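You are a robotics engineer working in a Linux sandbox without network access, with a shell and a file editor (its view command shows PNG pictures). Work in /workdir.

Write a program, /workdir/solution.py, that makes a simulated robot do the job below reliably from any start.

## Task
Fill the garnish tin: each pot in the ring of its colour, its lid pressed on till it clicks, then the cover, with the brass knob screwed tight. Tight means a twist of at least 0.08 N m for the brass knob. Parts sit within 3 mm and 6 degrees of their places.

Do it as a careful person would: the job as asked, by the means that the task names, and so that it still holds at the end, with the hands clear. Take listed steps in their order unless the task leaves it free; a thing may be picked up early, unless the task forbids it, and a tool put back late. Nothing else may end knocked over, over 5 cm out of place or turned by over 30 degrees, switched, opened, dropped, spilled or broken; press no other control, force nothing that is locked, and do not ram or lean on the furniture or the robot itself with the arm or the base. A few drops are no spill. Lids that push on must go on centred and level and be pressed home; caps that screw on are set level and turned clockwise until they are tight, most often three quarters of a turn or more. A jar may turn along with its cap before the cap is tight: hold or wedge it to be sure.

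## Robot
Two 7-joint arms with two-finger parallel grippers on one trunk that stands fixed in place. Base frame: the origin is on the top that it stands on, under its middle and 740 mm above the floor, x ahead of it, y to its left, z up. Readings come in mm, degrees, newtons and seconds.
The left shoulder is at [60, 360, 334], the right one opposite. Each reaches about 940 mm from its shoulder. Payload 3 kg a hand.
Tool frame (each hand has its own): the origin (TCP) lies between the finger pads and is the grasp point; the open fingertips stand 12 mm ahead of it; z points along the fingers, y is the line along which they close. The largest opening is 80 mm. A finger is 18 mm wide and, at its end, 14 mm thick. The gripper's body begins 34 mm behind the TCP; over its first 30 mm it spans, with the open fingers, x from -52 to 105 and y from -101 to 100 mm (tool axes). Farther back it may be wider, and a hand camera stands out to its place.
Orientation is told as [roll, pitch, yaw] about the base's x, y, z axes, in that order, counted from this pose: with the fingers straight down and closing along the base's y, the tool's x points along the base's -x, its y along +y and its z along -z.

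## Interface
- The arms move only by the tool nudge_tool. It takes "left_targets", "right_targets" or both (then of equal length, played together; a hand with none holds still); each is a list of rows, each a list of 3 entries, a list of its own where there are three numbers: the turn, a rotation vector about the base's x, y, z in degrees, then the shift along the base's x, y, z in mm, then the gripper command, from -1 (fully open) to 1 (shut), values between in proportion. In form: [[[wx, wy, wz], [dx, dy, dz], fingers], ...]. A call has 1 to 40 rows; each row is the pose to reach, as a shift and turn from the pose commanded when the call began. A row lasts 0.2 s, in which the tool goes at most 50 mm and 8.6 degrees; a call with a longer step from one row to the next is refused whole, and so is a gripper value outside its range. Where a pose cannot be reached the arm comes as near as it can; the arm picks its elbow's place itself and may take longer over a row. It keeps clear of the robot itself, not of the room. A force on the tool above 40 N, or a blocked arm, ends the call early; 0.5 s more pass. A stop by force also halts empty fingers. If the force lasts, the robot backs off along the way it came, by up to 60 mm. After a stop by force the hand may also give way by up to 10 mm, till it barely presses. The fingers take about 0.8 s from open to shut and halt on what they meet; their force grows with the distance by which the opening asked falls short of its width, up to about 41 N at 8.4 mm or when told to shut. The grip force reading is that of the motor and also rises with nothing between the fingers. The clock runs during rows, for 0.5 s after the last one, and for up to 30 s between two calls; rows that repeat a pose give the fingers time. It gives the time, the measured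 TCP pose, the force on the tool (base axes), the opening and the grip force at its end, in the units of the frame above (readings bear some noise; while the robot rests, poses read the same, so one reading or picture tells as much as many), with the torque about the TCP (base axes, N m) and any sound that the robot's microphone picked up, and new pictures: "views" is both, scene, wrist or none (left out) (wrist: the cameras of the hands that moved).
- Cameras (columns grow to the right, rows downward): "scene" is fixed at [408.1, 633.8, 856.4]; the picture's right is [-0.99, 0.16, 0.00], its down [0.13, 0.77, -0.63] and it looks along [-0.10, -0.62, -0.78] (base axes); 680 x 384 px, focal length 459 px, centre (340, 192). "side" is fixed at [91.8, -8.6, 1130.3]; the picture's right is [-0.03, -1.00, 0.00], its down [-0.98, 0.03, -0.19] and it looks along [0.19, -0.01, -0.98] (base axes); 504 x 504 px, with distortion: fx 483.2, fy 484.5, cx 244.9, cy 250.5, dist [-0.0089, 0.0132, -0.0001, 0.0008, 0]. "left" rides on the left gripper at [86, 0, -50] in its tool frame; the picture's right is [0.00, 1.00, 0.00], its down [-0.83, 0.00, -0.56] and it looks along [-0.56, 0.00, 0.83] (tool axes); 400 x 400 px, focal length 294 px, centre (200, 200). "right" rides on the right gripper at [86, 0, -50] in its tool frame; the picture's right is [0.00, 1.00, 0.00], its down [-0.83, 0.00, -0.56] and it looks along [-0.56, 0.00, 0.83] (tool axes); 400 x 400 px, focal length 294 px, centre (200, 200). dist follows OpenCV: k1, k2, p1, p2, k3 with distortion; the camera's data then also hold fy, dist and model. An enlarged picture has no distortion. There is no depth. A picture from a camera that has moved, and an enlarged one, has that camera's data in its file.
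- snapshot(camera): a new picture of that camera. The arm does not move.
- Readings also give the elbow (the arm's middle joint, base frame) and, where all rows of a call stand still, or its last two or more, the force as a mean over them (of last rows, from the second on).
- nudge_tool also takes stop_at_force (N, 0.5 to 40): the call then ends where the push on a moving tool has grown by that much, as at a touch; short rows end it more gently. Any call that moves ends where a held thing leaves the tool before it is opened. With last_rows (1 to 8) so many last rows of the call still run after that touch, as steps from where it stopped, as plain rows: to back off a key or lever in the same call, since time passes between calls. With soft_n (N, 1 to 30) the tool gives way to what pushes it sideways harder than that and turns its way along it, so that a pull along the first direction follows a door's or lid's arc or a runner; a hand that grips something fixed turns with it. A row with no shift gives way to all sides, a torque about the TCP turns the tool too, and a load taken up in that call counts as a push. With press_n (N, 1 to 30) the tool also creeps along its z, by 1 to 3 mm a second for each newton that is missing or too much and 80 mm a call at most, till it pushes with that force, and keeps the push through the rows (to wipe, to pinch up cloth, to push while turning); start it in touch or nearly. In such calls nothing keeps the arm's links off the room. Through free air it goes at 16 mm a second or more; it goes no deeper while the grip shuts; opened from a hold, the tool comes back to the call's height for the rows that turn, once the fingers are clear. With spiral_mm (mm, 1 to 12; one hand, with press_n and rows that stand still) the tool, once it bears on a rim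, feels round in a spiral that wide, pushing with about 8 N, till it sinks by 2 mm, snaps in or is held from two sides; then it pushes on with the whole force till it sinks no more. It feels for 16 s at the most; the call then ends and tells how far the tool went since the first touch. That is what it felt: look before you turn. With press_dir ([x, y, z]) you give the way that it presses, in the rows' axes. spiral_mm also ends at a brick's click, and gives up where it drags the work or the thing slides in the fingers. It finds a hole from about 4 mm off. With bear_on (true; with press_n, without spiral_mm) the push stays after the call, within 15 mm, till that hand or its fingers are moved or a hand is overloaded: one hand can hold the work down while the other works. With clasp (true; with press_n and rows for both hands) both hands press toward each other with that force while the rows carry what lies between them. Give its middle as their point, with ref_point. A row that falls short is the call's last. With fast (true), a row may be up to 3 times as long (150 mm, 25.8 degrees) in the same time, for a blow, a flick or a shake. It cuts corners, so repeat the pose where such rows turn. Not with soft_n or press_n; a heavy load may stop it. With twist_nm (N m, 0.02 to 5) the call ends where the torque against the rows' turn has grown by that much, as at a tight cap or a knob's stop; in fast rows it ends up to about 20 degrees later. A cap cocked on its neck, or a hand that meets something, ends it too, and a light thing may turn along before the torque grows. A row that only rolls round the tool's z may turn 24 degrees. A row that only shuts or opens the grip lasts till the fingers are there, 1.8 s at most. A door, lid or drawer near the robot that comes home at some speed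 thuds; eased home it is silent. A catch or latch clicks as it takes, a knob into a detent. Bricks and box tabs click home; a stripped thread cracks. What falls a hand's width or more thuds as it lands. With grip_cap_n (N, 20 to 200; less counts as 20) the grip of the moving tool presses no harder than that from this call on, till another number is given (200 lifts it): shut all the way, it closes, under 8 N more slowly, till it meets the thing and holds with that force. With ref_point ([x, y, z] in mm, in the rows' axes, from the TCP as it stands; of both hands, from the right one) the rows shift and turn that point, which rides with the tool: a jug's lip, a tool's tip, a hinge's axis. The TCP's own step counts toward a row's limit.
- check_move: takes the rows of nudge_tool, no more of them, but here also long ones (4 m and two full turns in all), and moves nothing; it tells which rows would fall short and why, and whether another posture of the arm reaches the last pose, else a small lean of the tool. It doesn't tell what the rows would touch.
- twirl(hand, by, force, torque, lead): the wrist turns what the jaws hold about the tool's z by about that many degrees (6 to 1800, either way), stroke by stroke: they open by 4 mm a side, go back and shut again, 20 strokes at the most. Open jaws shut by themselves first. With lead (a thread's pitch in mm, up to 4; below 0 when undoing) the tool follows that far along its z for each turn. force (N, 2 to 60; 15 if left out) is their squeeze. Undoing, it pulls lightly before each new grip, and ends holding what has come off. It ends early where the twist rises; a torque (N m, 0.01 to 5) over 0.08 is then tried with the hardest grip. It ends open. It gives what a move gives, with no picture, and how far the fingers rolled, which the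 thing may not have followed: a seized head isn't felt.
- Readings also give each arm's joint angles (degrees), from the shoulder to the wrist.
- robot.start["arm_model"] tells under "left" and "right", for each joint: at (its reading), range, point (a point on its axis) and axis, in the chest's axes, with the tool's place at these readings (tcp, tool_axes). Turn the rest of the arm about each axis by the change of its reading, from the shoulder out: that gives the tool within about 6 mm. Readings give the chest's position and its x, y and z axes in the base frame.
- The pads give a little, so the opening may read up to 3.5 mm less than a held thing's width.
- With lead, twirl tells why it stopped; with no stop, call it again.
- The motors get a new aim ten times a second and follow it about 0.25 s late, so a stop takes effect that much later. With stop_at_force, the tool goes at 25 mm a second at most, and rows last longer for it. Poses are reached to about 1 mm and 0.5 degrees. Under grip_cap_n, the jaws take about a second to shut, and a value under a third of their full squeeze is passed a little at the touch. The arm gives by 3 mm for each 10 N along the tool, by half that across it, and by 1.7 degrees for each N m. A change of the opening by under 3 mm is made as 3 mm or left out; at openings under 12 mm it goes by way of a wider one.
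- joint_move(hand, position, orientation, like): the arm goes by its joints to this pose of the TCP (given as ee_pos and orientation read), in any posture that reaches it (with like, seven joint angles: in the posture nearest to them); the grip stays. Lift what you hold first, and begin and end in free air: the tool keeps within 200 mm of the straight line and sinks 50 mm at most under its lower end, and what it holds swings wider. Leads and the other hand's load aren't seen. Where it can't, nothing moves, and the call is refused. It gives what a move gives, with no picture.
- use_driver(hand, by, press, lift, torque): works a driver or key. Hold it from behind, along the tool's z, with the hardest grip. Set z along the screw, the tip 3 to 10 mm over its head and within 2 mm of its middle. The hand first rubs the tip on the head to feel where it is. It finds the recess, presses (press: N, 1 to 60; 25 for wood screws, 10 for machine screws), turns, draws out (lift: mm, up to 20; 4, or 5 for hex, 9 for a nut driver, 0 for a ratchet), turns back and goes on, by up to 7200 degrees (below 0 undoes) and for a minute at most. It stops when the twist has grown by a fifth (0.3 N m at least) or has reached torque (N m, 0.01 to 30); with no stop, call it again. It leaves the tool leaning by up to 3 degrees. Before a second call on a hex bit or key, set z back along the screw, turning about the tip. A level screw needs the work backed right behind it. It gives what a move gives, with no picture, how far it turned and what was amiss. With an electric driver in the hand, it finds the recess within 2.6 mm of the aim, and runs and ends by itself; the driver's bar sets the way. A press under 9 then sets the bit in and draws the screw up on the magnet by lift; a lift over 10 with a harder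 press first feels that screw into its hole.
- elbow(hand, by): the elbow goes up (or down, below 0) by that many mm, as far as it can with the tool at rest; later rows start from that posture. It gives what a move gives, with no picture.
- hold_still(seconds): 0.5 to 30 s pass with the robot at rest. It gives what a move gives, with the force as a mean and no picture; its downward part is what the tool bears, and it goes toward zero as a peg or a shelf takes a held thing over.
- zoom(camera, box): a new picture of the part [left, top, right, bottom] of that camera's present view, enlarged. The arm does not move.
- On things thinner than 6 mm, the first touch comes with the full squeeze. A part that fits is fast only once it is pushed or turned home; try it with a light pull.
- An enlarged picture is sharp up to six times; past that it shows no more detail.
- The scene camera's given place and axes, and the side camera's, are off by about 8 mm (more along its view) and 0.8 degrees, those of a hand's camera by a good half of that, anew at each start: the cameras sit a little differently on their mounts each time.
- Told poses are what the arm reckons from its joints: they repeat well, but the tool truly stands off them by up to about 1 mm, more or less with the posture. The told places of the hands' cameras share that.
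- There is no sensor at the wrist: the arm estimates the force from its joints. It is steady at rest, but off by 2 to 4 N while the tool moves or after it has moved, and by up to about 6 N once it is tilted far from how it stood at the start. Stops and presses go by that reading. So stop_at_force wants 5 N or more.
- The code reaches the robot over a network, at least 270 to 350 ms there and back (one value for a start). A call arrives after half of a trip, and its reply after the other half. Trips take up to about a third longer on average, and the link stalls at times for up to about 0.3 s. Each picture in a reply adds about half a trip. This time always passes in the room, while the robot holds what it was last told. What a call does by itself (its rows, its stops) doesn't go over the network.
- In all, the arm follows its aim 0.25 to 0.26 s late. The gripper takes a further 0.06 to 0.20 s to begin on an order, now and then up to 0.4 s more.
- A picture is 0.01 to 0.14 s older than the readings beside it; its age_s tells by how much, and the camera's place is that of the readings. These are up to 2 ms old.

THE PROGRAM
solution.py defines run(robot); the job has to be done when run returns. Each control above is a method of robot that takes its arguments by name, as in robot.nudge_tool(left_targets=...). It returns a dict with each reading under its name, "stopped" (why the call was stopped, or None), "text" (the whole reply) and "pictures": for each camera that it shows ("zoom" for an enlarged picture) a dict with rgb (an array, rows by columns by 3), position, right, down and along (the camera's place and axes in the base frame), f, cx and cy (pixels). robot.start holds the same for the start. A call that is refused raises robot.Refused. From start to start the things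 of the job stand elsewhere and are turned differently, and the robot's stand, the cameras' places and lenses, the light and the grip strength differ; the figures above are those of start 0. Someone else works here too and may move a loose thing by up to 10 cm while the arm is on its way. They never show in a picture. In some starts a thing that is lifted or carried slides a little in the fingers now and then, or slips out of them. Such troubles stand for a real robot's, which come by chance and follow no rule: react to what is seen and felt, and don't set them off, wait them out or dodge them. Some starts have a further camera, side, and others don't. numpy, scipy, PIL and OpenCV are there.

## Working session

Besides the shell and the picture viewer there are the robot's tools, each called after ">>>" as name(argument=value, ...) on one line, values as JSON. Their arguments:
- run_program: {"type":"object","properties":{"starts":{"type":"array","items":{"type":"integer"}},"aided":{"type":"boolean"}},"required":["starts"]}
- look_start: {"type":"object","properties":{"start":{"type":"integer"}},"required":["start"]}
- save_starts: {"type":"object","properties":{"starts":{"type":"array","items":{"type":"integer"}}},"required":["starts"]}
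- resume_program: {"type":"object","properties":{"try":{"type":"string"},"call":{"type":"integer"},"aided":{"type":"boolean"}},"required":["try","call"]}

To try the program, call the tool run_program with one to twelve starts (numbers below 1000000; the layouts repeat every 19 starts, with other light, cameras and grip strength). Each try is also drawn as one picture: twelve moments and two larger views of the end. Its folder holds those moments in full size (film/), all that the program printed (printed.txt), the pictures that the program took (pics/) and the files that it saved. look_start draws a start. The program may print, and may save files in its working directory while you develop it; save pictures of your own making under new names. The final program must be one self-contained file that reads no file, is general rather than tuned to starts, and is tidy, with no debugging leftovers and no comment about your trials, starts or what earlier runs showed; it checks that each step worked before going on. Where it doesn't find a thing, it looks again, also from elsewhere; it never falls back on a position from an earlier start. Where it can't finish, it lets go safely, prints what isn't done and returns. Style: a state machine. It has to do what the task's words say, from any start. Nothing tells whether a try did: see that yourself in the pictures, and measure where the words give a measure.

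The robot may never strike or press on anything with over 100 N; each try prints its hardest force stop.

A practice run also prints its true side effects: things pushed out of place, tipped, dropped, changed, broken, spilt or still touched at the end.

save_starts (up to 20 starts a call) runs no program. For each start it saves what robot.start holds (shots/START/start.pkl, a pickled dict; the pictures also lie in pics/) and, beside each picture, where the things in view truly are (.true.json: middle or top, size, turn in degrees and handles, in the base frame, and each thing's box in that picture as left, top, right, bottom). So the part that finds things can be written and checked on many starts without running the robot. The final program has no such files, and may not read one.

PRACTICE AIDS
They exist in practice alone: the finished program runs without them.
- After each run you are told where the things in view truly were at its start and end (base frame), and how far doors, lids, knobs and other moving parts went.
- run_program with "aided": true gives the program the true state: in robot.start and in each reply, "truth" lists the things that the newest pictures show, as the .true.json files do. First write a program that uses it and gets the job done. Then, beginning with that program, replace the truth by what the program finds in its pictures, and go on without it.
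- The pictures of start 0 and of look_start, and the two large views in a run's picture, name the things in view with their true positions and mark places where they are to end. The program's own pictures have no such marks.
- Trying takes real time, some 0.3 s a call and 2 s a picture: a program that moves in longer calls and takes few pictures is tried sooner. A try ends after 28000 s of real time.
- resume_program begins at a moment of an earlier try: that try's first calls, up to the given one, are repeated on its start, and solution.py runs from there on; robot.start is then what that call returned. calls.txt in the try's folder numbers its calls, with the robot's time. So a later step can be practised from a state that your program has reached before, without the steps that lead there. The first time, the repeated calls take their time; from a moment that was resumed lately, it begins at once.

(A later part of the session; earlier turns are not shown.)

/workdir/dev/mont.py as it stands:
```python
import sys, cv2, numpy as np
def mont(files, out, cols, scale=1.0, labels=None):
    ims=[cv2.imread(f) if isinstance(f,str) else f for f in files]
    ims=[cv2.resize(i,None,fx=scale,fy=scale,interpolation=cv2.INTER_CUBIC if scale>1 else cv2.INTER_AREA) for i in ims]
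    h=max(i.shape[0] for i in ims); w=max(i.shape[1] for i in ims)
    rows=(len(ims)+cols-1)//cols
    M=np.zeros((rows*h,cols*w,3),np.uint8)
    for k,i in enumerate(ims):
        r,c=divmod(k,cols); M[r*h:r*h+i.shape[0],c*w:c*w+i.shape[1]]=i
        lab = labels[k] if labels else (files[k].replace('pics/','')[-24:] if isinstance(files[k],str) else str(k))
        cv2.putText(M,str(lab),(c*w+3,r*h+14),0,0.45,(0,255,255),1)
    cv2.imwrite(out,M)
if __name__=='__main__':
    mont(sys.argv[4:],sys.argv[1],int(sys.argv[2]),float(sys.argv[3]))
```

View /workdir/view/a.png

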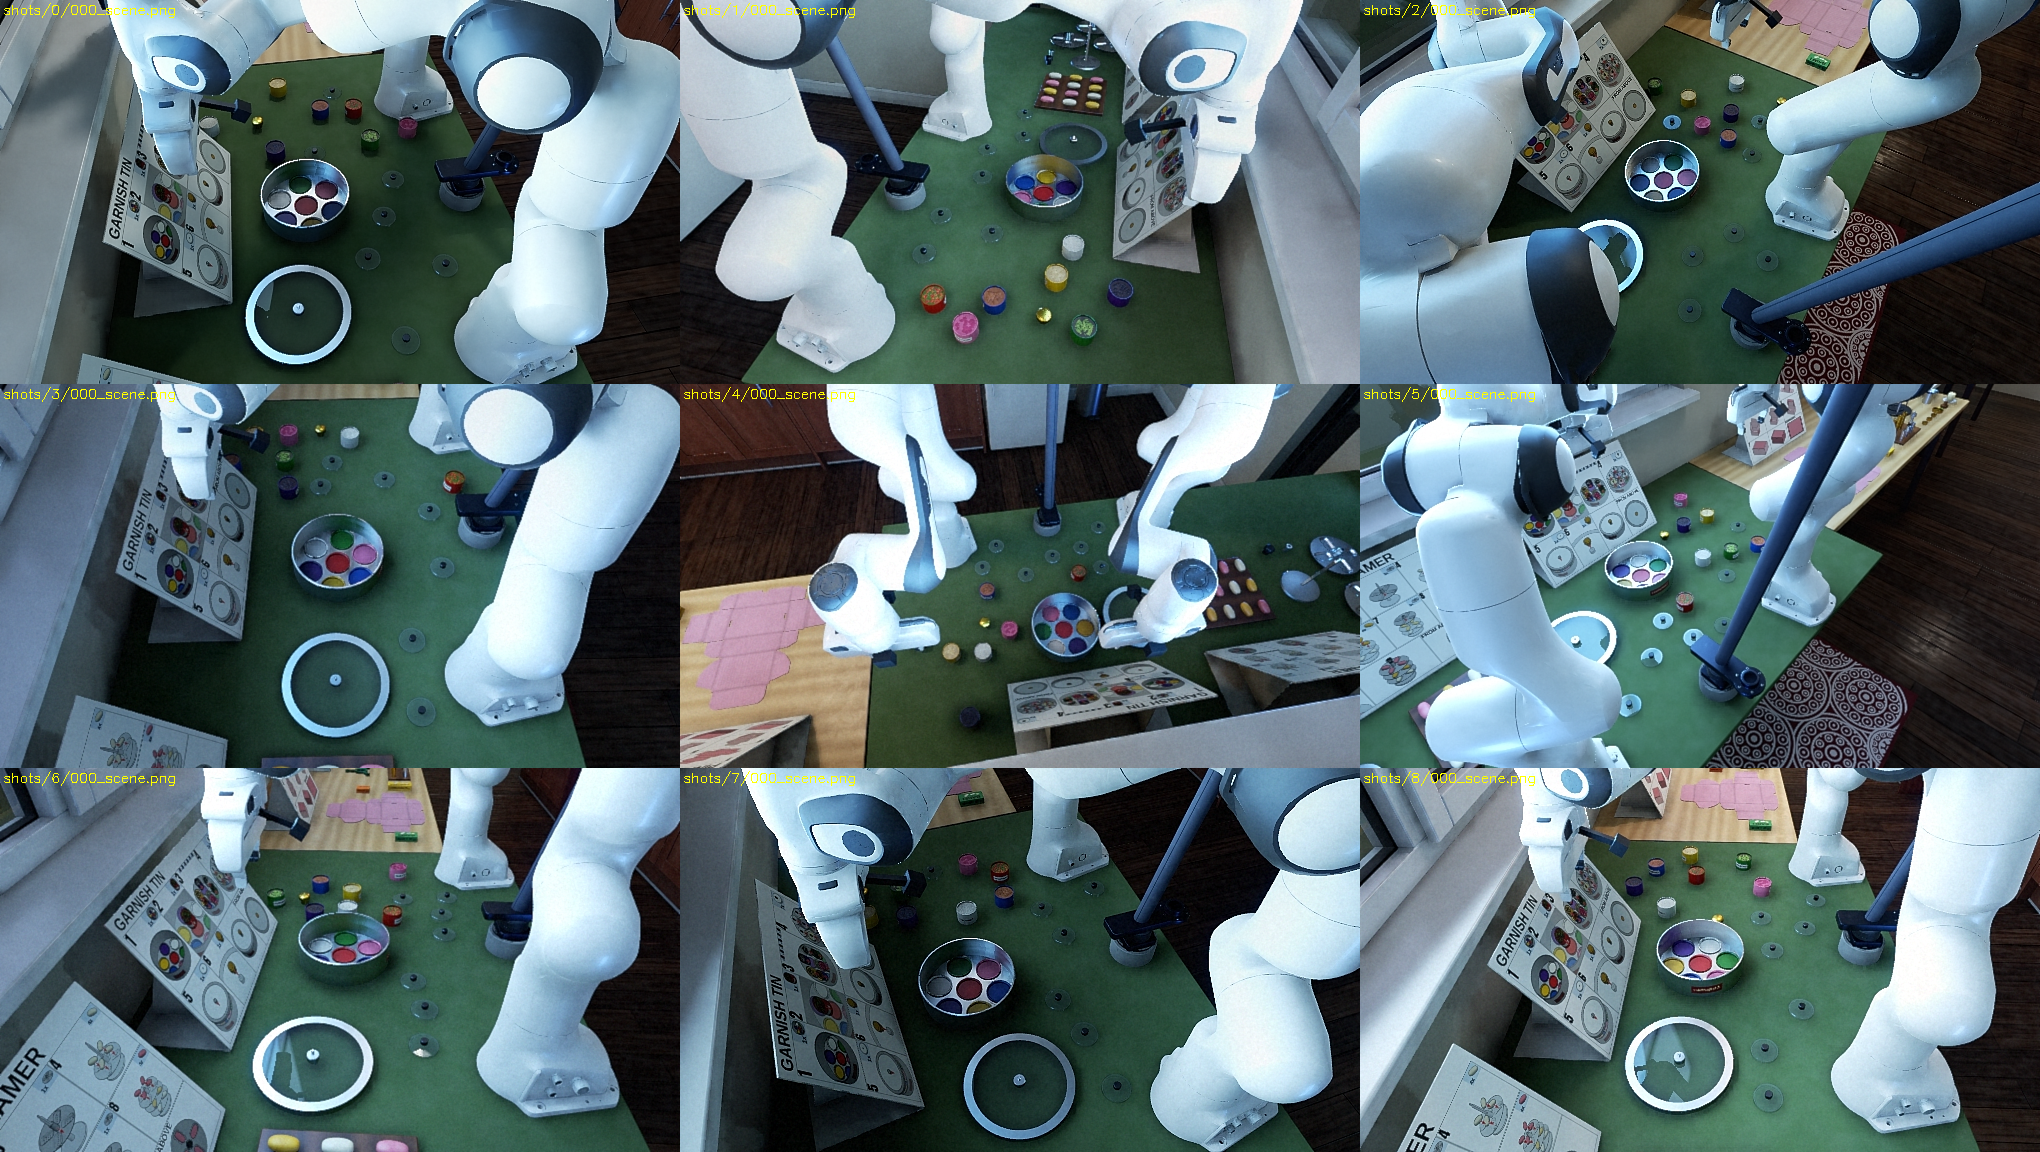

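View /workdir/view/b.png

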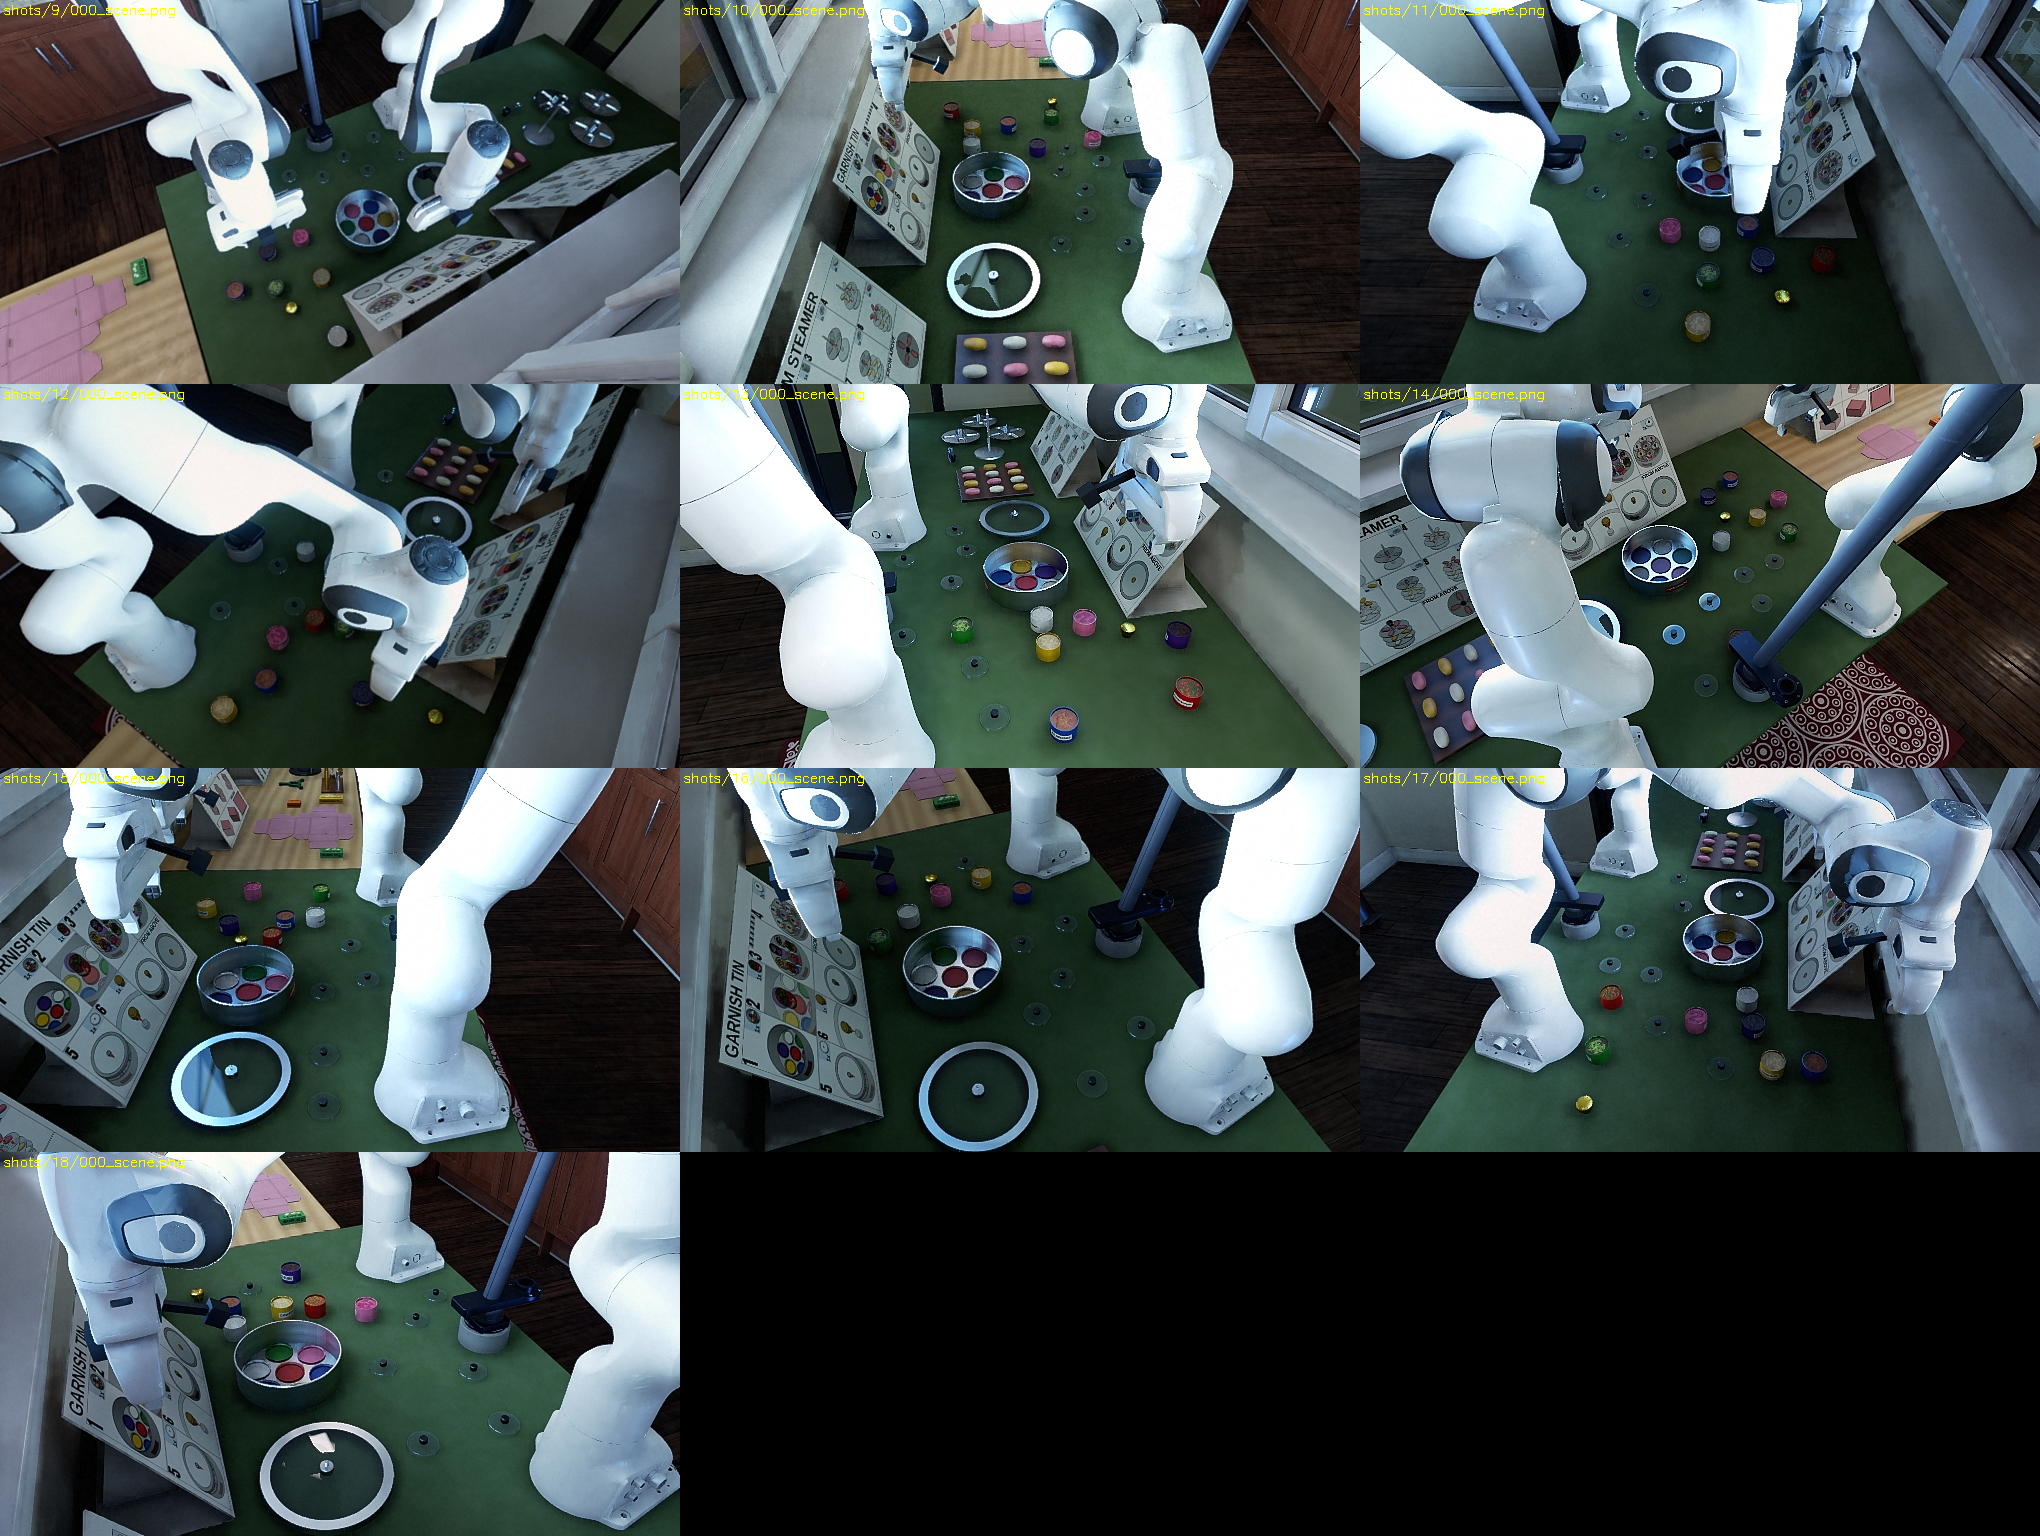

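```bash
cd /workdir; python3 dev/mont.py view/a.png 4 1 shots/{0,1,2,3,4,5,6,7,8,9,10,11}/pics/000_side.png
python3 - <<'E'
import pickle, json, glob
for s in range(19):
    d=pickle.load(open(f'shots/{s}/start.pkl','rb'))
    p=d['pictures']['side']; print(s,p['position'],p['along'],p['f'],p['rgb'].shape, d['pictures']['left']['f'],d['pictures']['right']['f'], d['left_orientation'],d['right_orientation'])
names=set()
for f in glob.glob(f'shots/*/pics/*.true.json'):
    for t in json.load(open(f))['things']: names.add((t['name'],tuple(t['size'])))
print(names)
E
```

```text
0 [  91.8   -8.6 1130.3] [ 0.1934 -0.0061 -0.9811] 483.2 (504, 504, 3) 294.0 294.0 [0.1, 0.0, -0.1] [0.0, 0.0, 0.0]
1 [  96.2   16.7 1100.3] [ 0.1754  0.0455 -0.9834] 515.5 (504, 504, 3) 294.0 294.0 [0.1, 0.0, -0.1] [0.0, 0.0, 0.1]
2 [  133.8 -1129.    516.6] [ 0.1881  0.8623 -0.4701] 444.9 (504, 504, 3) 294.0 294.0 [-0.1, -0.1, 0.1] [0.0, 0.0, 0.1]
3 [ -530.2 -1980.5   675.3] [ 0.379   0.894  -0.2392] 680.5 (504, 504, 3) 294.0 294.0 [0.0, 0.0, 0.1] [0.0, -0.1, 0.0]
4 [  68.  -140.8 1143.7] [ 0.1453  0.1331 -0.9804] 405.6 (504, 504, 3) 294.0 294.0 [0.0, 0.0, 0.0] [0.1, 0.0, -0.1]
5 [338.3 787.2 510.8] [-0.0342 -0.8966 -0.4416] 638.3 (504, 504, 3) 294.0 294.0 [0.0, 0.0, 0.1] [0.0, 0.0, 0.1]
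6 [ -24.8 -124.9 1063.1] [ 0.2657  0.1718 -0.9486] 528.6 (504, 504, 3) 294.0 294.0 [0.0, 0.0, 0.0] [0.0, 0.0, 0.0]
7 [  56.6 -963.6  382.8] [ 0.2392  0.9289 -0.2826] 413.9 (504, 504, 3) 294.0 294.0 [0.0, 0.0, 0.1] [0.0, -0.1, 0.0]
8 [  50.4  -17.6 1110.3] [ 0.1454  0.0081 -0.9893] 502.6 (504, 504, 3) 294.0 294.0 [0.0, 0.0, 0.0] [0.0, 0.0, 0.0]
9 [ -80.    47.8 1069.6] [ 0.3121 -0.0596 -0.9482] 398.8 (504, 504, 3) 294.0 294.0 [0.0, 0.0, 0.0] [0.0, 0.0, 0.0]
10 [ -20.2 -180.4 1116.5] [ 0.2518  0.0689 -0.9653] 477.9 (504, 504, 3) 294.0 294.0 [0.1, 0.1, 0.1] [0.0, 0.0, 0.0]
11 [ -708.  -1878.4   791.6] [ 0.4613  0.8344 -0.3017] 680.5 (504, 504, 3) 294.0 294.0 [-0.1, -0.1, 0.0] [-0.1, 0.1, 0.0]
12 [  39.2   66.4 1094.9] [ 0.1744 -0.035  -0.9841] 518.6 (504, 504, 3) 294.0 294.0 [0.0, 0.0, 0.0] [0.0, 0.0, 0.0]
13 [122.7 931.5 544.9] [ 0.1356 -0.8694 -0.4751] 506.3 (504, 504, 3) 294.0 294.0 [0.0, 0.0, 0.0] [0.0, 0.1, 0.1]
14 [ 383.9 -943.3  566.3] [-0.0268  0.8563 -0.5158] 629.8 (504, 504, 3) 294.0 294.0 [0.0, -0.1, 0.0] [0.0, 0.0, 0.1]
15 [  705.2 -1131.7   469.5] [-0.3497  0.8924 -0.2852] 680.5 (504, 504, 3) 294.0 294.0 [0.0, 0.0, 0.0] [0.0, 0.0, 0.0]
16 [-1127.3 -2393.2   777.7] [ 0.5078  0.8311 -0.2268] 680.5 (504, 504, 3) 294.0 294.0 [0.0, 0.0, 0.3] [0.1, 0.1, -0.1]
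17 [ -715.  -2481.4  1303.7] [ 0.3647  0.8311 -0.4198] 680.5 (504, 504, 3) 294.0 294.0 [0.0, -0.2, -0.1] [0.0, 0.0, 0.1]
18 [ -600.5 -1406.8   796.1] [ 0.4941  0.7818 -0.3804] 680.5 (504, 504, 3) 294.0 294.0 [0.0, 0.0, 0.0] [-0.1, 0.1, 0.1]
{('candied fruit pot', (48.0, 48.0, 36.0)), ('cashew pot', (48.0, 48.0, 36.0)), ('raisin pot', (48.0, 48.0, 36.0)), ('pot lid', (55.0, 55.0, 20.0)), ('coconut pot', (48.0, 48.0, 36.0)), ('tin cover', (208.0, 208.0, 36.0)), ('almond pot', (48.0, 48.0, 36.0)), ('rose petal pot', (48.0, 48.0, 36.0)), ('garnish tin', (200.0, 200.0, 60.0)), ('pistachio pot', (48.0, 48.0, 36.0))}
```

View /workdir/view/a.png

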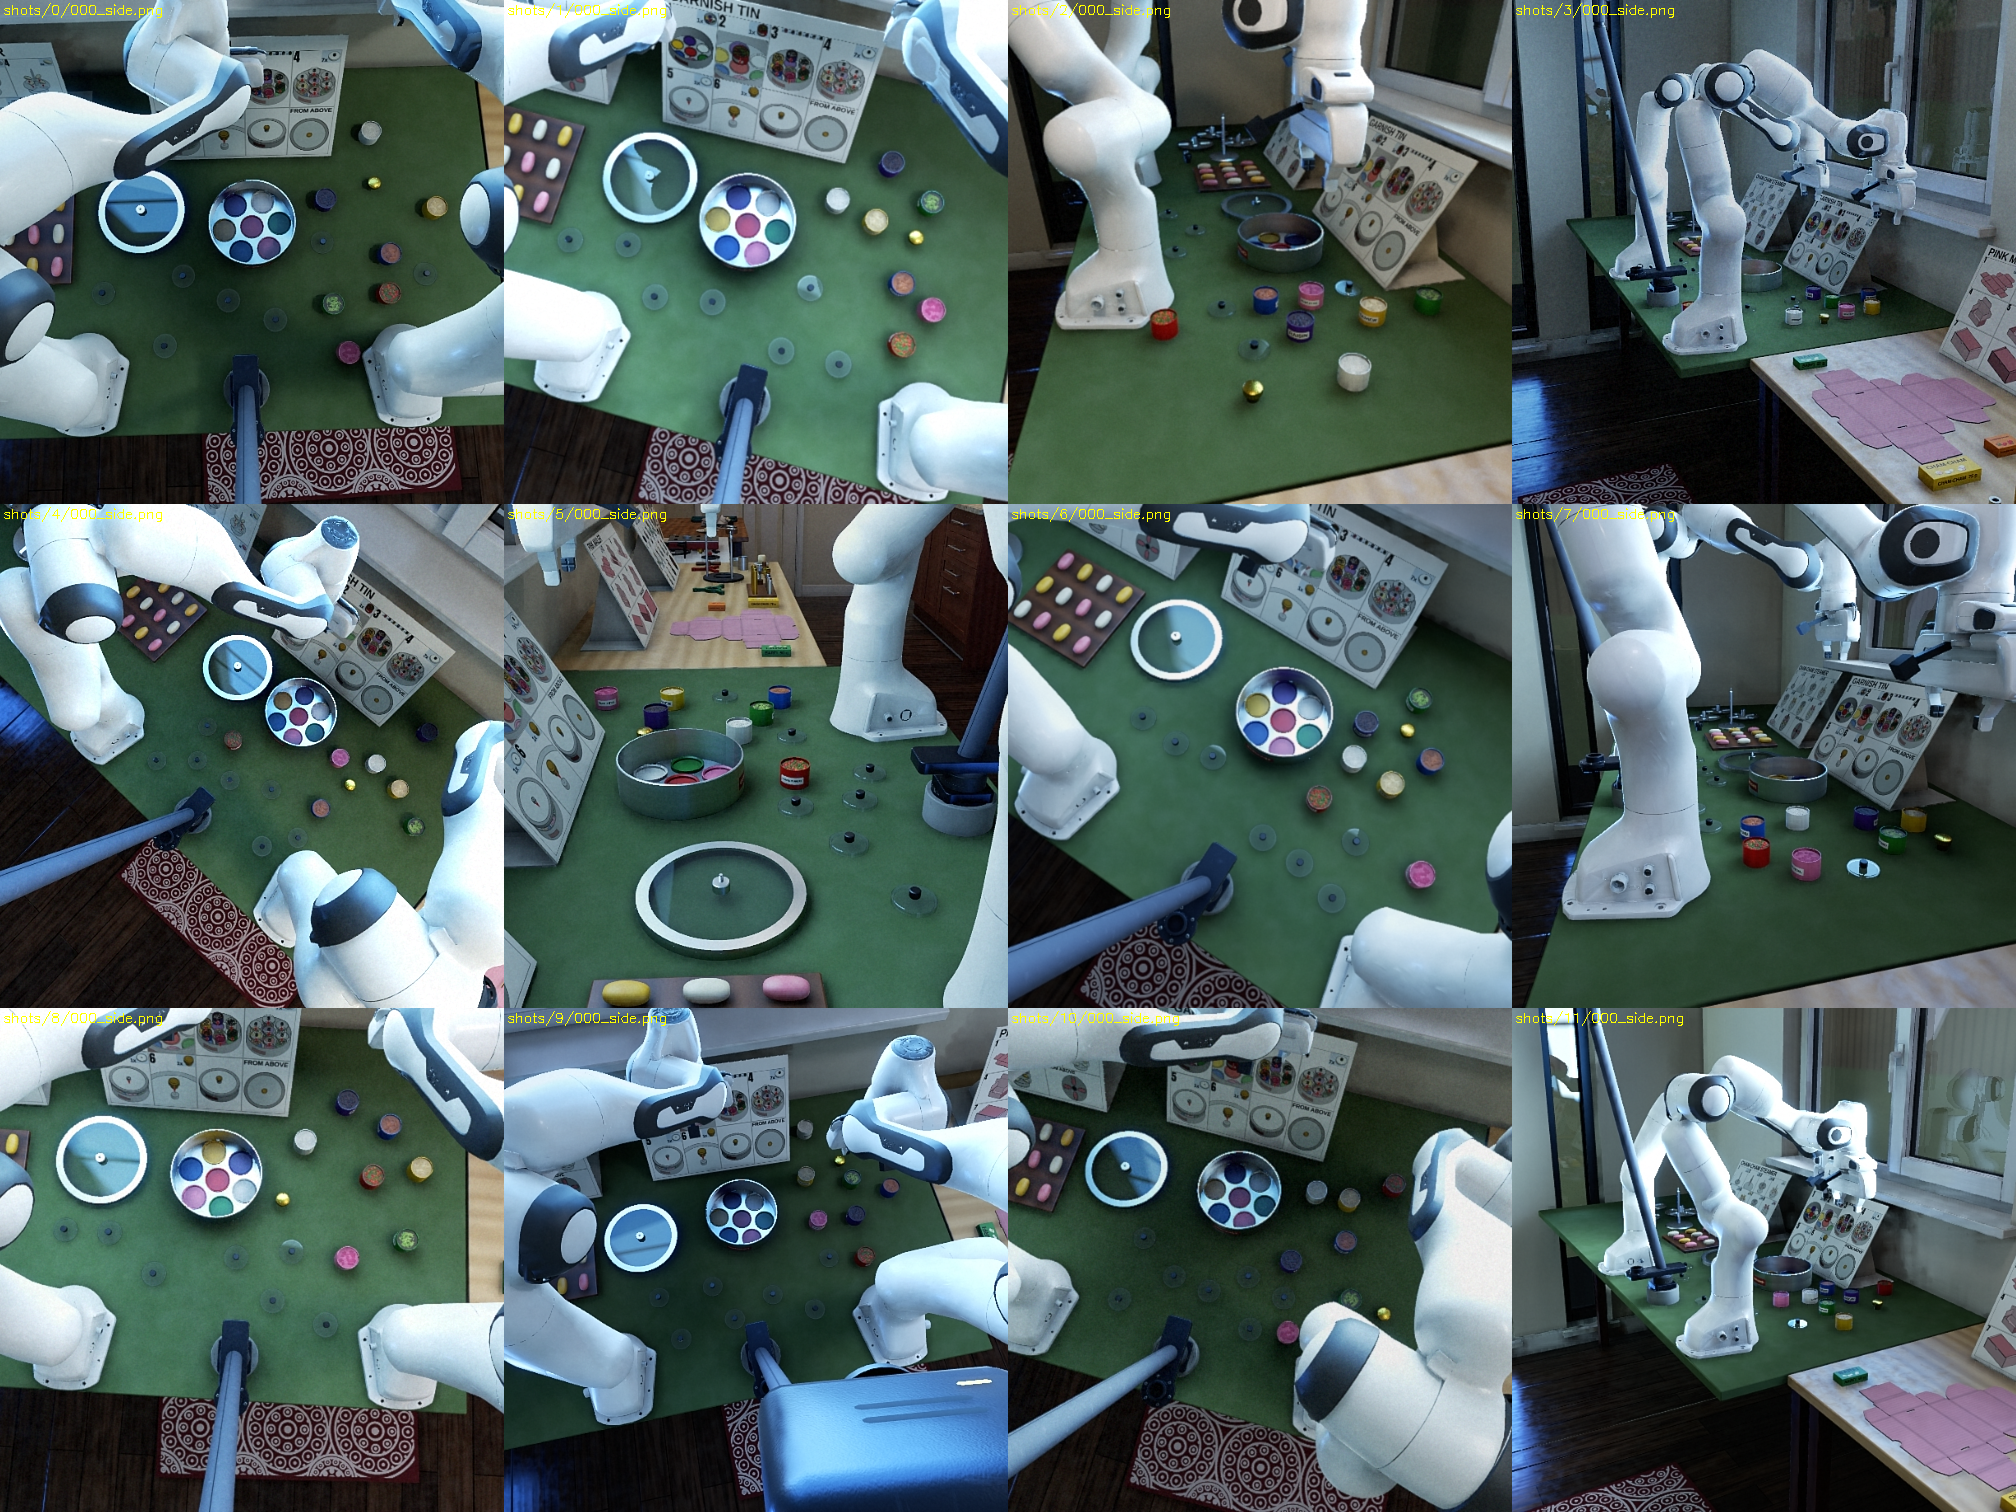

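```bash
cd /workdir; cat > dev/base.py <<'E'
import numpy as np, cv2, pickle, math
from scipy.spatial.transform import Rotation as Rot
R0=np.diag([-1.,1.,-1.])
def rpy2R(o): return Rot.from_euler('xyz',o,degrees=True).as_matrix()@R0
def R2rpy(R): return Rot.from_matrix(R@R0).as_euler('xyz',degrees=True)
class B:
    def __init__(s,robot):
        s.r=robot; s.last=robot.start; s.n=0
        s.g={h:1-2*min(1,robot.start[h+'_opening']/80.) for h in('left','right')}
    def pose(s,h): return np.array(s.last[h+'_ee_pos']),rpy2R(s.last[h+'_orientation'])
    def call(s,name,**k):
        r=getattr(s.r,name)(**k)
        if 'left_ee_pos' in r: s.last=r
        return r
    def rows(s,h,p,o,g=None,step=40,ang=8):
        p0,Ra=s.pose(h); R=rpy2R(o) if np.ndim(o)==1 else o
        w=Rot.from_matrix(R@Ra.T).as_rotvec(degrees=True); d=np.array(p,float)-p0
        n=max(1,math.ceil(max(np.linalg.norm(d)/step,np.linalg.norm(w)/ang)))
        if g is not None: s.g[h]=g
        return [[(w*i/n).tolist(),(d*i/n).tolist(),float(s.g[h])] for i in range(1,n+1)]
    def go(s,h,p,o,g=None,step=40,hold=1,**k):
        rows=s.rows(h,p,o,g,step); rows+= [rows[-1]]*hold
        r=s.call('nudge_tool',**{h+'_targets':rows},**k)
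        s.show(h,r); return r
    def show(s,h,r):
        print(h,'t',r['clock'],r[h+'_ee_pos'],r[h+'_orientation'],'F',r[h+'_ft_force'],'M',r[h+'_moment'],'op',r[h+'_opening'],r[h+'_finger_force'],'q',r[h+'_joint angles'],r['stopped'], [l for l in r['text'].split('\n') if not l.startswith(('left_','right_','chest','clock'))])
    def save(s,name,pic):
        cv2.imwrite(name+'.png',pic['rgb'][...,::-1]); pickle.dump(pic,open(name+'.pkl','wb'))
    def snap(s,cam,name):
        r=s.r.snapshot(camera=cam); s.save(name,r['pictures'][cam]); return r['pictures'][cam]
    def zoom(s,cam,box,name):
        r=s.r.zoom(camera=cam,box=[int(b) for b in box]); s.save(name,r['pictures']['zoom']); return r['pictures']['zoom']
    def zoomat(s,cam,pic,P,half,name):
        u=proj(pic,P); return s.zoom(cam,[u[0]-half,u[1]-half,u[0]+half,u[1]+half],name)
def proj(pic,P):
    d=np.array(P,float)-pic['position']; z=d@pic['along']
    return np.stack([pic['cx']+pic['f']*(d@pic['right'])/z, pic['cy']+pic['f']*(d@pic['down'])/z],-1)
E
cat dev/base.py > solution.py; cat >> solution.py <<'E'
def run(robot):
    b=B(robot)
    print([k for k in robot.start]); print(robot.start.get('truth'))
    print([m for m in dir(robot) if not m.startswith('_')])
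    r=b.go('left',[420,20,300],[0,0,0]); print(r['text']); print(r.keys())
    p=b.snap('left','card')
    z=b.zoom('left',[0,60,200,260],'card1'); print({k:(v if k!='rgb' else v.shape) for k,v in z.items()})
    b.zoom('left',[200,60,400,260],'card2')
    b.zoom('left',[0,200,200,400],'card3')
    b.zoom('left',[200,200,400,400],'card4')
    b.go('left',[330,-24,170],[0,0,0])
    p=b.snap('left','tin')
    b.zoomat('left',p,[370,-24,0],100,'tin1')
    b.zoomat('left',p,[370,-24,0],40,'tin2')
    b.go('left',[400,239,170],[0,0,0])
    b.go('left',[390,239,90],[0,0,0])
    p=b.snap('left','cover')
    b.zoomat('left',p,[416,239,20],50,'cover1')
    b.go('left',[230,141,150],[0,0,0])
    b.go('left',[240,141,60],[0,0,0])
    p=b.snap('left','lid')
    b.zoomat('left',p,[256,141,10],80,'lid1')
    b.go('left',[300,300,250],[0,0,0])
    b.go('right',[420,-330,250],[0,0,0])
    b.go('right',[440,-330,90],[0,0,0])
    p=b.snap('right','knob')
    b.zoomat('right',p,[470,-325,10],60,'knob1')
    b.go('right',[390,-200,110],[0,0,0])
    b.go('right',[390,-200,70],[0,0,0])
    p=b.snap('right','pot')
    b.zoomat('right',p,[426,-200,18],70,'pot1')
    b.go('right',[390,-200,200],[0,0,0])
    r=robot.check_move(right_targets=[[[0,0,0],[71-390,-30,-100],-1]]); print(r)
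E
```

```text
(no output)
```

>>> run_program(starts=[0], aided=true)

```text
start 0: the program ran to its end; ended at 33 s after 29 calls; force stops 0; side effects: none; picture: runs/002_start0/film.png
truly, at the start (base frame, mm): garnish tin middle [370.0, -24.0, 30.0], turned -84.0 degrees; candied fruit pot middle [200.0, -331.0, 18.0], turned 74.0 degrees; pistachio pot middle [180.0, -202.0, 18.0], turned -16.0 degrees; coconut pot middle [593.0, -320.0, 18.0], turned 115.0 degrees; raisin pot middle [426.0, -200.0, 18.0], turned -10.0 degrees; cashew pot middle [399.0, -459.0, 18.0], turned 53.0 degrees; almond pot middle [291.0, -342.0, 18.0], turned 64.0 degrees; rose petal pot middle [71.0, -230.0, 18.0], turned -11.0 degrees; tin cover middle [416.0, 239.0, 18.0], turned -91.0 degrees; pot lid middle [222.0, 328.0, 10.0], turned -170.0 degrees; pot lid middle [256.0, 141.0, 10.0], turned -117.0 degrees; pot lid middle [97.0, 184.0, 10.0], turned 48.0 degrees; pot lid middle [197.0, 36.0, 10.0], turned -116.0 degrees; pot lid middle [149.0, -71.0, 10.0], turned -149.0 degrees; pot lid middle [327.0, -190.0, 10.0], turned 84.0 degrees; pot lid middle [245.0, -426.0, 10.0], turned -108.0 degrees
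truly, at the end (base frame, mm): garnish tin middle [370.0, -24.0, 30.0], turned -84.0 degrees; candied fruit pot middle [200.0, -331.0, 18.0], turned 74.0 degrees; pistachio pot middle [180.0, -202.0, 18.0], turned -16.0 degrees; coconut pot middle [593.0, -320.0, 18.0], turned 115.0 degrees; raisin pot middle [426.0, -200.0, 18.0], turned -10.0 degrees; cashew pot middle [399.0, -459.0, 18.0], turned 53.0 degrees; almond pot middle [291.0, -342.0, 18.0], turned 64.0 degrees; rose petal pot middle [71.0, -230.0, 18.0], turned -11.0 degrees; tin cover middle [416.0, 239.0, 18.0], turned -91.0 degrees; pot lid middle [222.0, 328.0, 10.0], turned -170.0 degrees; pot lid middle [256.0, 141.0, 10.0], turned -117.0 degrees; pot lid middle [97.0, 184.0, 10.0], turned 48.0 degrees; pot lid middle [197.0, 36.0, 10.0], turned -116.0 degrees; pot lid middle [149.0, -71.0, 10.0], turned -149.0 degrees; pot lid middle [327.0, -190.0, 10.0], turned 84.0 degrees; pot lid middle [245.0, -426.0, 10.0], turned -108.0 degrees
s end (1 is at the shoulder); short by 210.0 mm and 0.0 degrees; no clear posture reaches the last pose from here)', 'right hand would fall short': 'row 1 (row 1: joint 4 at its end (1 is at the shoulder); short by 210.0 mm and 0.0 degrees; no clear posture reaches the last pose from here)', 'truth': [{'name': 'garnish tin', 'centre': [370.0, -24.0, 30.0], 'size': [200.0, 200.0, 60.0], 'yaw': -84.0, 'tilt': 0, 'foot_top_z': [0.0, 60.0]}, {'name': 'candied fruit pot', 'centre': [200.0, -331.0, 18.0], 'size': [48.0, 48.0, 36.0], 'yaw': 74.0, 'tilt': 0, 'foot_top_z': [0.0, 36.0]}, {'name': 'pistachio pot', 'centre': [180.0, -202.0, 18.0], 'size': [48.0, 48.0, 36.0], 'yaw': -16.0, 'tilt': 0, 'foot_top_z': [0.0, 36.0]}, {'name': 'coconut pot', 'centre': [593.0, -320.0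, 18.0], 'size': [48.0, 48.0, 36.0], 'yaw': 115.0, 'tilt': 0, 'foot_top_z': [0.0, 36.0]}, {'name': 'raisin pot', 'centre': [426.0, -200.0, 18.0], 'size': [48.0, 48.0, 36.0], 'yaw': -10.0, 'tilt': 0, 'foot_top_z': [0.0, 36.0]}, {'name': 'cashew pot', 'centre': [399.0, -459.0, 18.0], 'size': [48.0, 48.0, 36.0], 'yaw': 53.0, 'tilt': 0, 'foot_top_z': [0.0, 36.0]}, {'name': 'almond pot', 'centre': [291.0, -342.0, 18.0], 'size': [48.0, 48.0, 36.0], 'yaw': 64.0, 'tilt': 0, 'foot_top_z': [0.0, 36.0]}, {'name': 'rose petal pot', 'centre': [71.0, -230.0, 18.0], 'size': [48.0, 48.0, 36.0], 'yaw': -11.0, 'tilt': 0, 'foot_top_z': [0.0, 36.0]}, {'name': 'tin cover', 'centre': [416.0, 239.0, 18.0], 'size': [208.0, 208.0, 36.0], 'yaw': -91.0, 'tilt': 0, 'foot_top_z': [0.0, 36.0]}, {'name': 'pot lid', 'centre': [222.0, 328.0, 10.0], 'size': [55.0, 55.0, 20.0], 'yaw': -170.0, 'tilt': 0, 'foot_top_z': [0.0, 20.0]}, {'name': 'pot lid', 'centre': [256.0, 141.0, 10.0], 'size': [55.0, 55.0, 20.0], 'yaw': -117.0, 'tilt': 0, 'foot_top_z': [0.0, 20.0]}, {'name': 'pot lid', 'centre': [97.0, 184.0, 10.0], 'size': [55.0, 55.0, 20.0], 'yaw': 48.0, 'tilt': 0, 'foot_top_z': [0.0, 20.0]}, {'name': 'pot lid', 'centre': [197.0, 36.0, 10.0], 'size': [55.0, 55.0, 20.0], 'yaw': -116.0, 'tilt': 0, 'foot_top_z': [0.0, 20.0]}, {'name': 'pot lid', 'centre': [149.0, -71.0, 10.0], 'size': [55.0, 55.0, 20.0], 'yaw': -149.0, 'tilt': 0, 'foot_top_z': [0.0, 20.0]}, {'name': 'pot lid', 'centre': [327.0, -190.0, 10.0], 'size': [55.0, 55.0, 20.0], 'yaw': 84.0, 'tilt': 0, 'foot_top_z': [0.0, 20.0]}, {'name': 'pot lid', 'centre': [245.0, -426.0, 10.0], 'size': [55.0, 55.0, 20.0], 'yaw': -108.0, 'tilt': 0, 'foot_top_z': [0.0, 20.0]}], 'pictures': {}}
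```

```bash
cd /workdir; ls runs runs/002_start0 runs/002_start0/pics; cat runs/002_start0/calls.txt | cut -c1-200; cut -c1-700 runs/002_start0/printed.txt
```

```text
runs:
002_start0

runs/002_start0:
calls.txt
card.pkl
card.png
card1.pkl
card1.png
card2.pkl
card2.png
card3.pkl
card3.png
card4.pkl
card4.png
cover.pkl
cover.png
cover1.pkl
cover1.png
film
film.png
knob.pkl
knob.png
knob1.pkl
knob1.png
lid.pkl
lid.png
lid1.pkl
lid1.png
pics
pot.pkl
pot.png
pot1.pkl
pot1.png
printed.txt
solution.py
tin.pkl
tin.png
tin1.pkl
tin1.png
tin2.pkl
tin2.png

runs/002_start0/pics:
000_left.json
000_left.png
000_right.json
000_right.png
000_scene.json
000_scene.png
000_side.json
000_side.png
002_left.json
002_left.png
003_zoom.json
003_zoom.png
004_zoom.json
004_zoom.png
005_zoom.json
005_zoom.png
006_zoom.json
006_zoom.png
009_left.json
009_left.png
010_zoom.json
010_zoom.png
011_zoom.json
011_zoom.png
015_left.json
015_left.png
016_zoom.json
016_zoom.png
020_left.json
020_left.png
021_zoom.json
021_zoom.png
026_right.json
026_right.png
027_zoom.json
027_zoom.png
031_right.json
031_right.png
032_zoom.json
032_zoom.png
1 1.7 s nudge_tool
2 2.1 s snapshot
3 2.6 s zoom
4 3.0 s zoom
5 3.5 s zoom
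6 4.0 s zoom
7 6.2 s nudge_tool
8 6.6 s snapshot
9 7.1 s zoom
10 7.5 s zoom
11 10.1 s nudge_tool
12 11.8 s nudge_tool
13 12.1 s snapshot
14 12.6 s zoom
15 15.4 s nudge_tool
16 17.4 s nudge_tool
17 17.8 s snapshot
18 18.2 s zoom
19 20.7 s nudge_tool
20 23.3 s nudge_tool
21 25.4 s nudge_tool
22 25.7 s snapshot
23 26.2 s zoom
24 28.2 s nudge_tool
25 29.4 s nudge_tool
26 29.8 s snapshot
27 30.3 s zoom
28 32.3 s nudge_tool
29 32.6 s check_move
['stopped', 'text', 'clock', 'left_ee_pos', 'left_orientation', 'left_ft_force', 'left_moment', 'left_opening', 'left_finger_force', 'left_joint angles', 'left_elbow', 'right_ee_pos', 'right_orientation', 'right_ft_force', 'right_moment', 'right_opening', 'right_finger_force', 'right_joint angles', 'right_elbow', 'chest position', 'chest axes', 'truth', 'pictures', 'arm_model']
[{'name': 'garnish tin', 'centre': [370.0, -24.0, 30.0], 'size': [200.0, 200.0, 60.0], 'yaw': -84.0, 'tilt': 0, 'foot_top_z': [0.0, 60.0]}, {'name': 'candied fruit pot', 'centre': [200.0, -331.0, 18.0], 'size': [48.0, 48.0, 36.0], 'yaw': 74.0, 'tilt': 0, 'foot_top_z': [0.0, 36.0]}, {'name': 'pistachio pot', 'centre': [180.0, -202.0, 18.0], 'size': [48.0, 48.0, 36.0], 'yaw': -16.0, 'tilt': 0, 'foot_top_z': [0.0, 36.0]}, {'name': 'coconut pot', 'centre': [593.0, -320.0, 18.0], 'size': [48.0, 48.0, 36.0], 'yaw': 115.0, 'tilt': 0, 'foot_top_z': [0.0, 36.0]}, {'name': 'raisin pot', 'centre': [426.0, -200.0, 18.0], 'size': [48.0, 48.0, 36.0], 'yaw': -10.0, 'tilt': 0, 'foot_top_z': [0.0, 36.0]}, {'
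['Refused', 'start']
left t 1.7 [420.2, 20.0, 299.8] [0.1, 0.0, -0.1] F [0.9, 1.4, 0.0] M [-0.08, 0.02, 0.08] op 80.1 0.1 q [30.9, -6.9, 12.2, 131.4, 1.7, 55.4, 42.0] None ["left joints allow a turn about the tool's z of: [250.0, -80.0]"]
clock: 1.7
left_ee_pos: [420.2, 20.0, 299.8]
left_orientation: [0.1, 0.0, -0.1]
left_ft_force: [0.9, 1.4, 0.0]
left_moment: [-0.08, 0.02, 0.08]
left_opening: 80.1
left_finger_force: 0.1
left_joint angles: [30.9, -6.9, 12.2, 131.4, 1.7, 55.4, 42.0]
left_elbow: [87.1, 322.9, 657.0]
right_ee_pos: [694.4, -360.1, 306.5]
right_orientation: [0.0, 0.0, 0.0]
right_ft_force: [0.0, 0.2, -0.1]
right_moment: [-0.03, -0.04, 0.05]
right_opening: 80.1
right_finger_force: 0.1
right_joint angles: [0.4, 16.1, -0.4, 101.0, 0.1, 62.9, -0.1]
right_elbow: [227.0, -360.2, 614.9]
left joints allow a turn about the tool's z of: [250.0, -80.0]
chest position: [0.0, -0.0, 333.9]
chest axes: [[1.0, 0.0, 0.0], [0.0, 1.0, 0.0], [0.0, 0.0, 1.0]]
dict_keys(['stopped', 'text', 'clock', 'left_ee_pos', 'left_orientation', 'left_ft_force', 'left_moment', 'left_opening', 'left_finger_force', 'left_joint angles', 'left_elbow', 'right_ee_pos', 'right_orientation', 'right_ft_force', 'right_moment', 'right_opening', 'right_finger_force', 'right_joint angles', 'right_elbow', "left joints allow a turn about the tool's z of", 'chest position', 'chest axes', 'truth', 'pictures'])
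{'position': array([334.2,  19.8, 350.7]), 'right': array([3.3e-03, 1.0e+00, 9.0e-04]), 'down': array([ 0.8277, -0.0033,  0.5612]), 'along': array([ 0.5612, -0.0012, -0.8277]), 'f': 587.9, 'cx': 400.0, 'cy': 280.0, 'age_s': 0.133, 'rgb': (400, 400, 3)}
left t 6.2 [329.4, -23.8, 170.0] [0.1, 0.0, -0.2] F [-1.1, 1.9, 0.9] M [-0.32, -0.1, 0.17] op 80.1 0.0 q [35.8, 2.5, 19.0, 143.1, -1.5, 34.6, 55.8] None ["left joints allow a turn about the tool's z of: [260.0, -60.0]"]
left t 10.1 [399.8, 239.1, 169.5] [-0.1, 0.0, 0.2] F [-0.6, 1.0, 0.8] M [-0.34, 0.06, 0.02] op 80.1 0.0 q [19.6, -14.4, 0.0, 162.8, 0.2, 31.6, 19.6] None ["left joints allow a turn about the tool's z of: [270.0, -140.0]"]
left t 11.8 [390.3, 239.2, 90.8] [-0.1, 0.0, 0.3] F [0.7, 1.5, 0.5] M [-0.1, 0.03, -0.02] op 80.1 0.0 q [19.5, 0.9, 0.6, 164.5, 0.2, 14.6, 20.1] None ["left joints allow a turn about the tool's z of: [230.0, -100.0]"]
left t 15.4 [230.3, 140.7, 149.7] [0.1, 0.0, -0.1] F [-0.1, 0.8, 1.6] M [-0.02, 0.13, 0.06] op 80.1 0.0 q [8.1, -40.9, 61.1, 173.7, 55.1, 44.3, 16.1] None ["left joints allow a turn about the tool's z of: [220.0, -110.0]"]
left t 17.4 [240.4, 140.8, 60.5] [0.1, 0.1, -0.1] F [0.0, 1.3, 1.0] M [-0.34, -0.01, 0.09] op 80.1 0.0 q [-29.0, -34.2, 104.1, 166.7, 83.9, 33.3, -5.0] None ["left joints allow a turn about the tool's z of: [240.0, -120.0]"]
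left t 20.7 [264.4, 200.0, 132.7] [0.1, 0.1, -0.1] F [0.6, 1.2, -0.5] M [-0.08, 0.05, -0.04] op 80.1 0.0 q [-18.3, -92.0, 88.9, 173.7, 89.1, 92.2, -12.1] None ['left hand out of reach, approached as far as the arm can: row 3 (row 3: joint 4 at its end (1 is at the shoulder); short by 12.0 mm and 0.0 degrees)', "left joints allow a turn about the tool's z of: [190.0, -130.0]"]
right t 23.3 [419.7, -330.2, 249.7] [0.0, -0.1, 0.0] F [0.5, 1.1, 0.5] M [-0.08, 0.01, -0.06] op 80.1 0.1 q [2.9, -26.5, 2.0, 158.7, 1.2, 47.7, 3.9] None ["right joints allow a turn about the tool's z of: [160.0, -260.0]"]
right t 25.4 [440.3, -329.6, 90.1] [0.0, 0.0, 0.0] F [-1.0, -1.3, 1.1] M [0.27, -0.18, -0.01] op 80.1 0.1 q [2.2, 4.4, 2.2, 159.3, -0.6, 16.3, 5.0] None ["right joints allow a turn about the tool's z of: [120.0, -220.0]"]
right t 28.2 [389.7, -200.3, 109.9] [0.0, 0.0, -0.1] F [0.1, 0.5, 0.7] M [0.03, 0.01, -0.03] op 80.1 0.2 q [13.5, -1.6, 12.6, 162.3, 0.9, 19.3, 25.3] None ["right joints allow a turn about the tool's z of: [90.0, -230.0]"]
right t 29.4 [390.2, -199.5, 70.0] [0.0, 0.0, 0.0] F [1.1, -1.3, 1.9] M [0.25, 0.07, -0.03] op 80.1 0.0 q [13.6, 7.5, 10.6, 161.1, -6.9, 11.6, 30.8] None ["right joints allow a turn about the tool's z of: [140.0, -280.0]"]
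right t 32.3 [390.2, -200.5, 200.5] [0.0, 0.0, 0.0] F [-0.7, 0.7, 0.2] M [-0.01, -0.12, 0.0] op 80.1 0.0 q [14.0, -18.9, 12.9, 160.6, 6.7, 38.1, 20.9] None ["right joints allow a turn about the tool's z of: [130.0, -280.0]"]
{'stopped': None, 'text': 'right hand would fall short: row 1 (row 1: joint 4 at its end (1 is at the shoulder); short by 210.0 mm and 0.0 degrees; no clear posture reaches the last pose from here)', 'right hand would fall short': 'row 1 (row 1: joint 4 at its end (1 is at the shoulder); short by 210.0 mm and 0.0 degrees; no clear posture reaches the last pose from here)', 'truth': [{'name': 'garnish tin', 'centre': [370.0, -24.0, 30.0], 'size': [200.0, 200.0, 60.0], 'yaw': -84.0, 'tilt': 0, 'foot_top_z': [0.0, 60.0]}, {'name': 'candied fruit pot', 'centre': [200.0, -331.0, 18.0], 'size': [48.0, 48.0, 36.0], 'yaw': 74.0, 'tilt': 0, 'foot_top_z': [0.0, 36.0]}, {'name': 'pistachio pot', 'centr
```

```bash
cd /workdir/runs/002_start0; python3 ../../dev/mont.py ../../view/a.png 4 1.25 card.png card1.png card2.png card3.png card4.png tin.png tin1.png tin2.png; python3 ../../dev/mont.py ../../view/b.png 4 1.25 cover.png cover1.png lid.png lid1.png knob.png knob1.png pot.png pot1.png
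```

```text
(no output)
```

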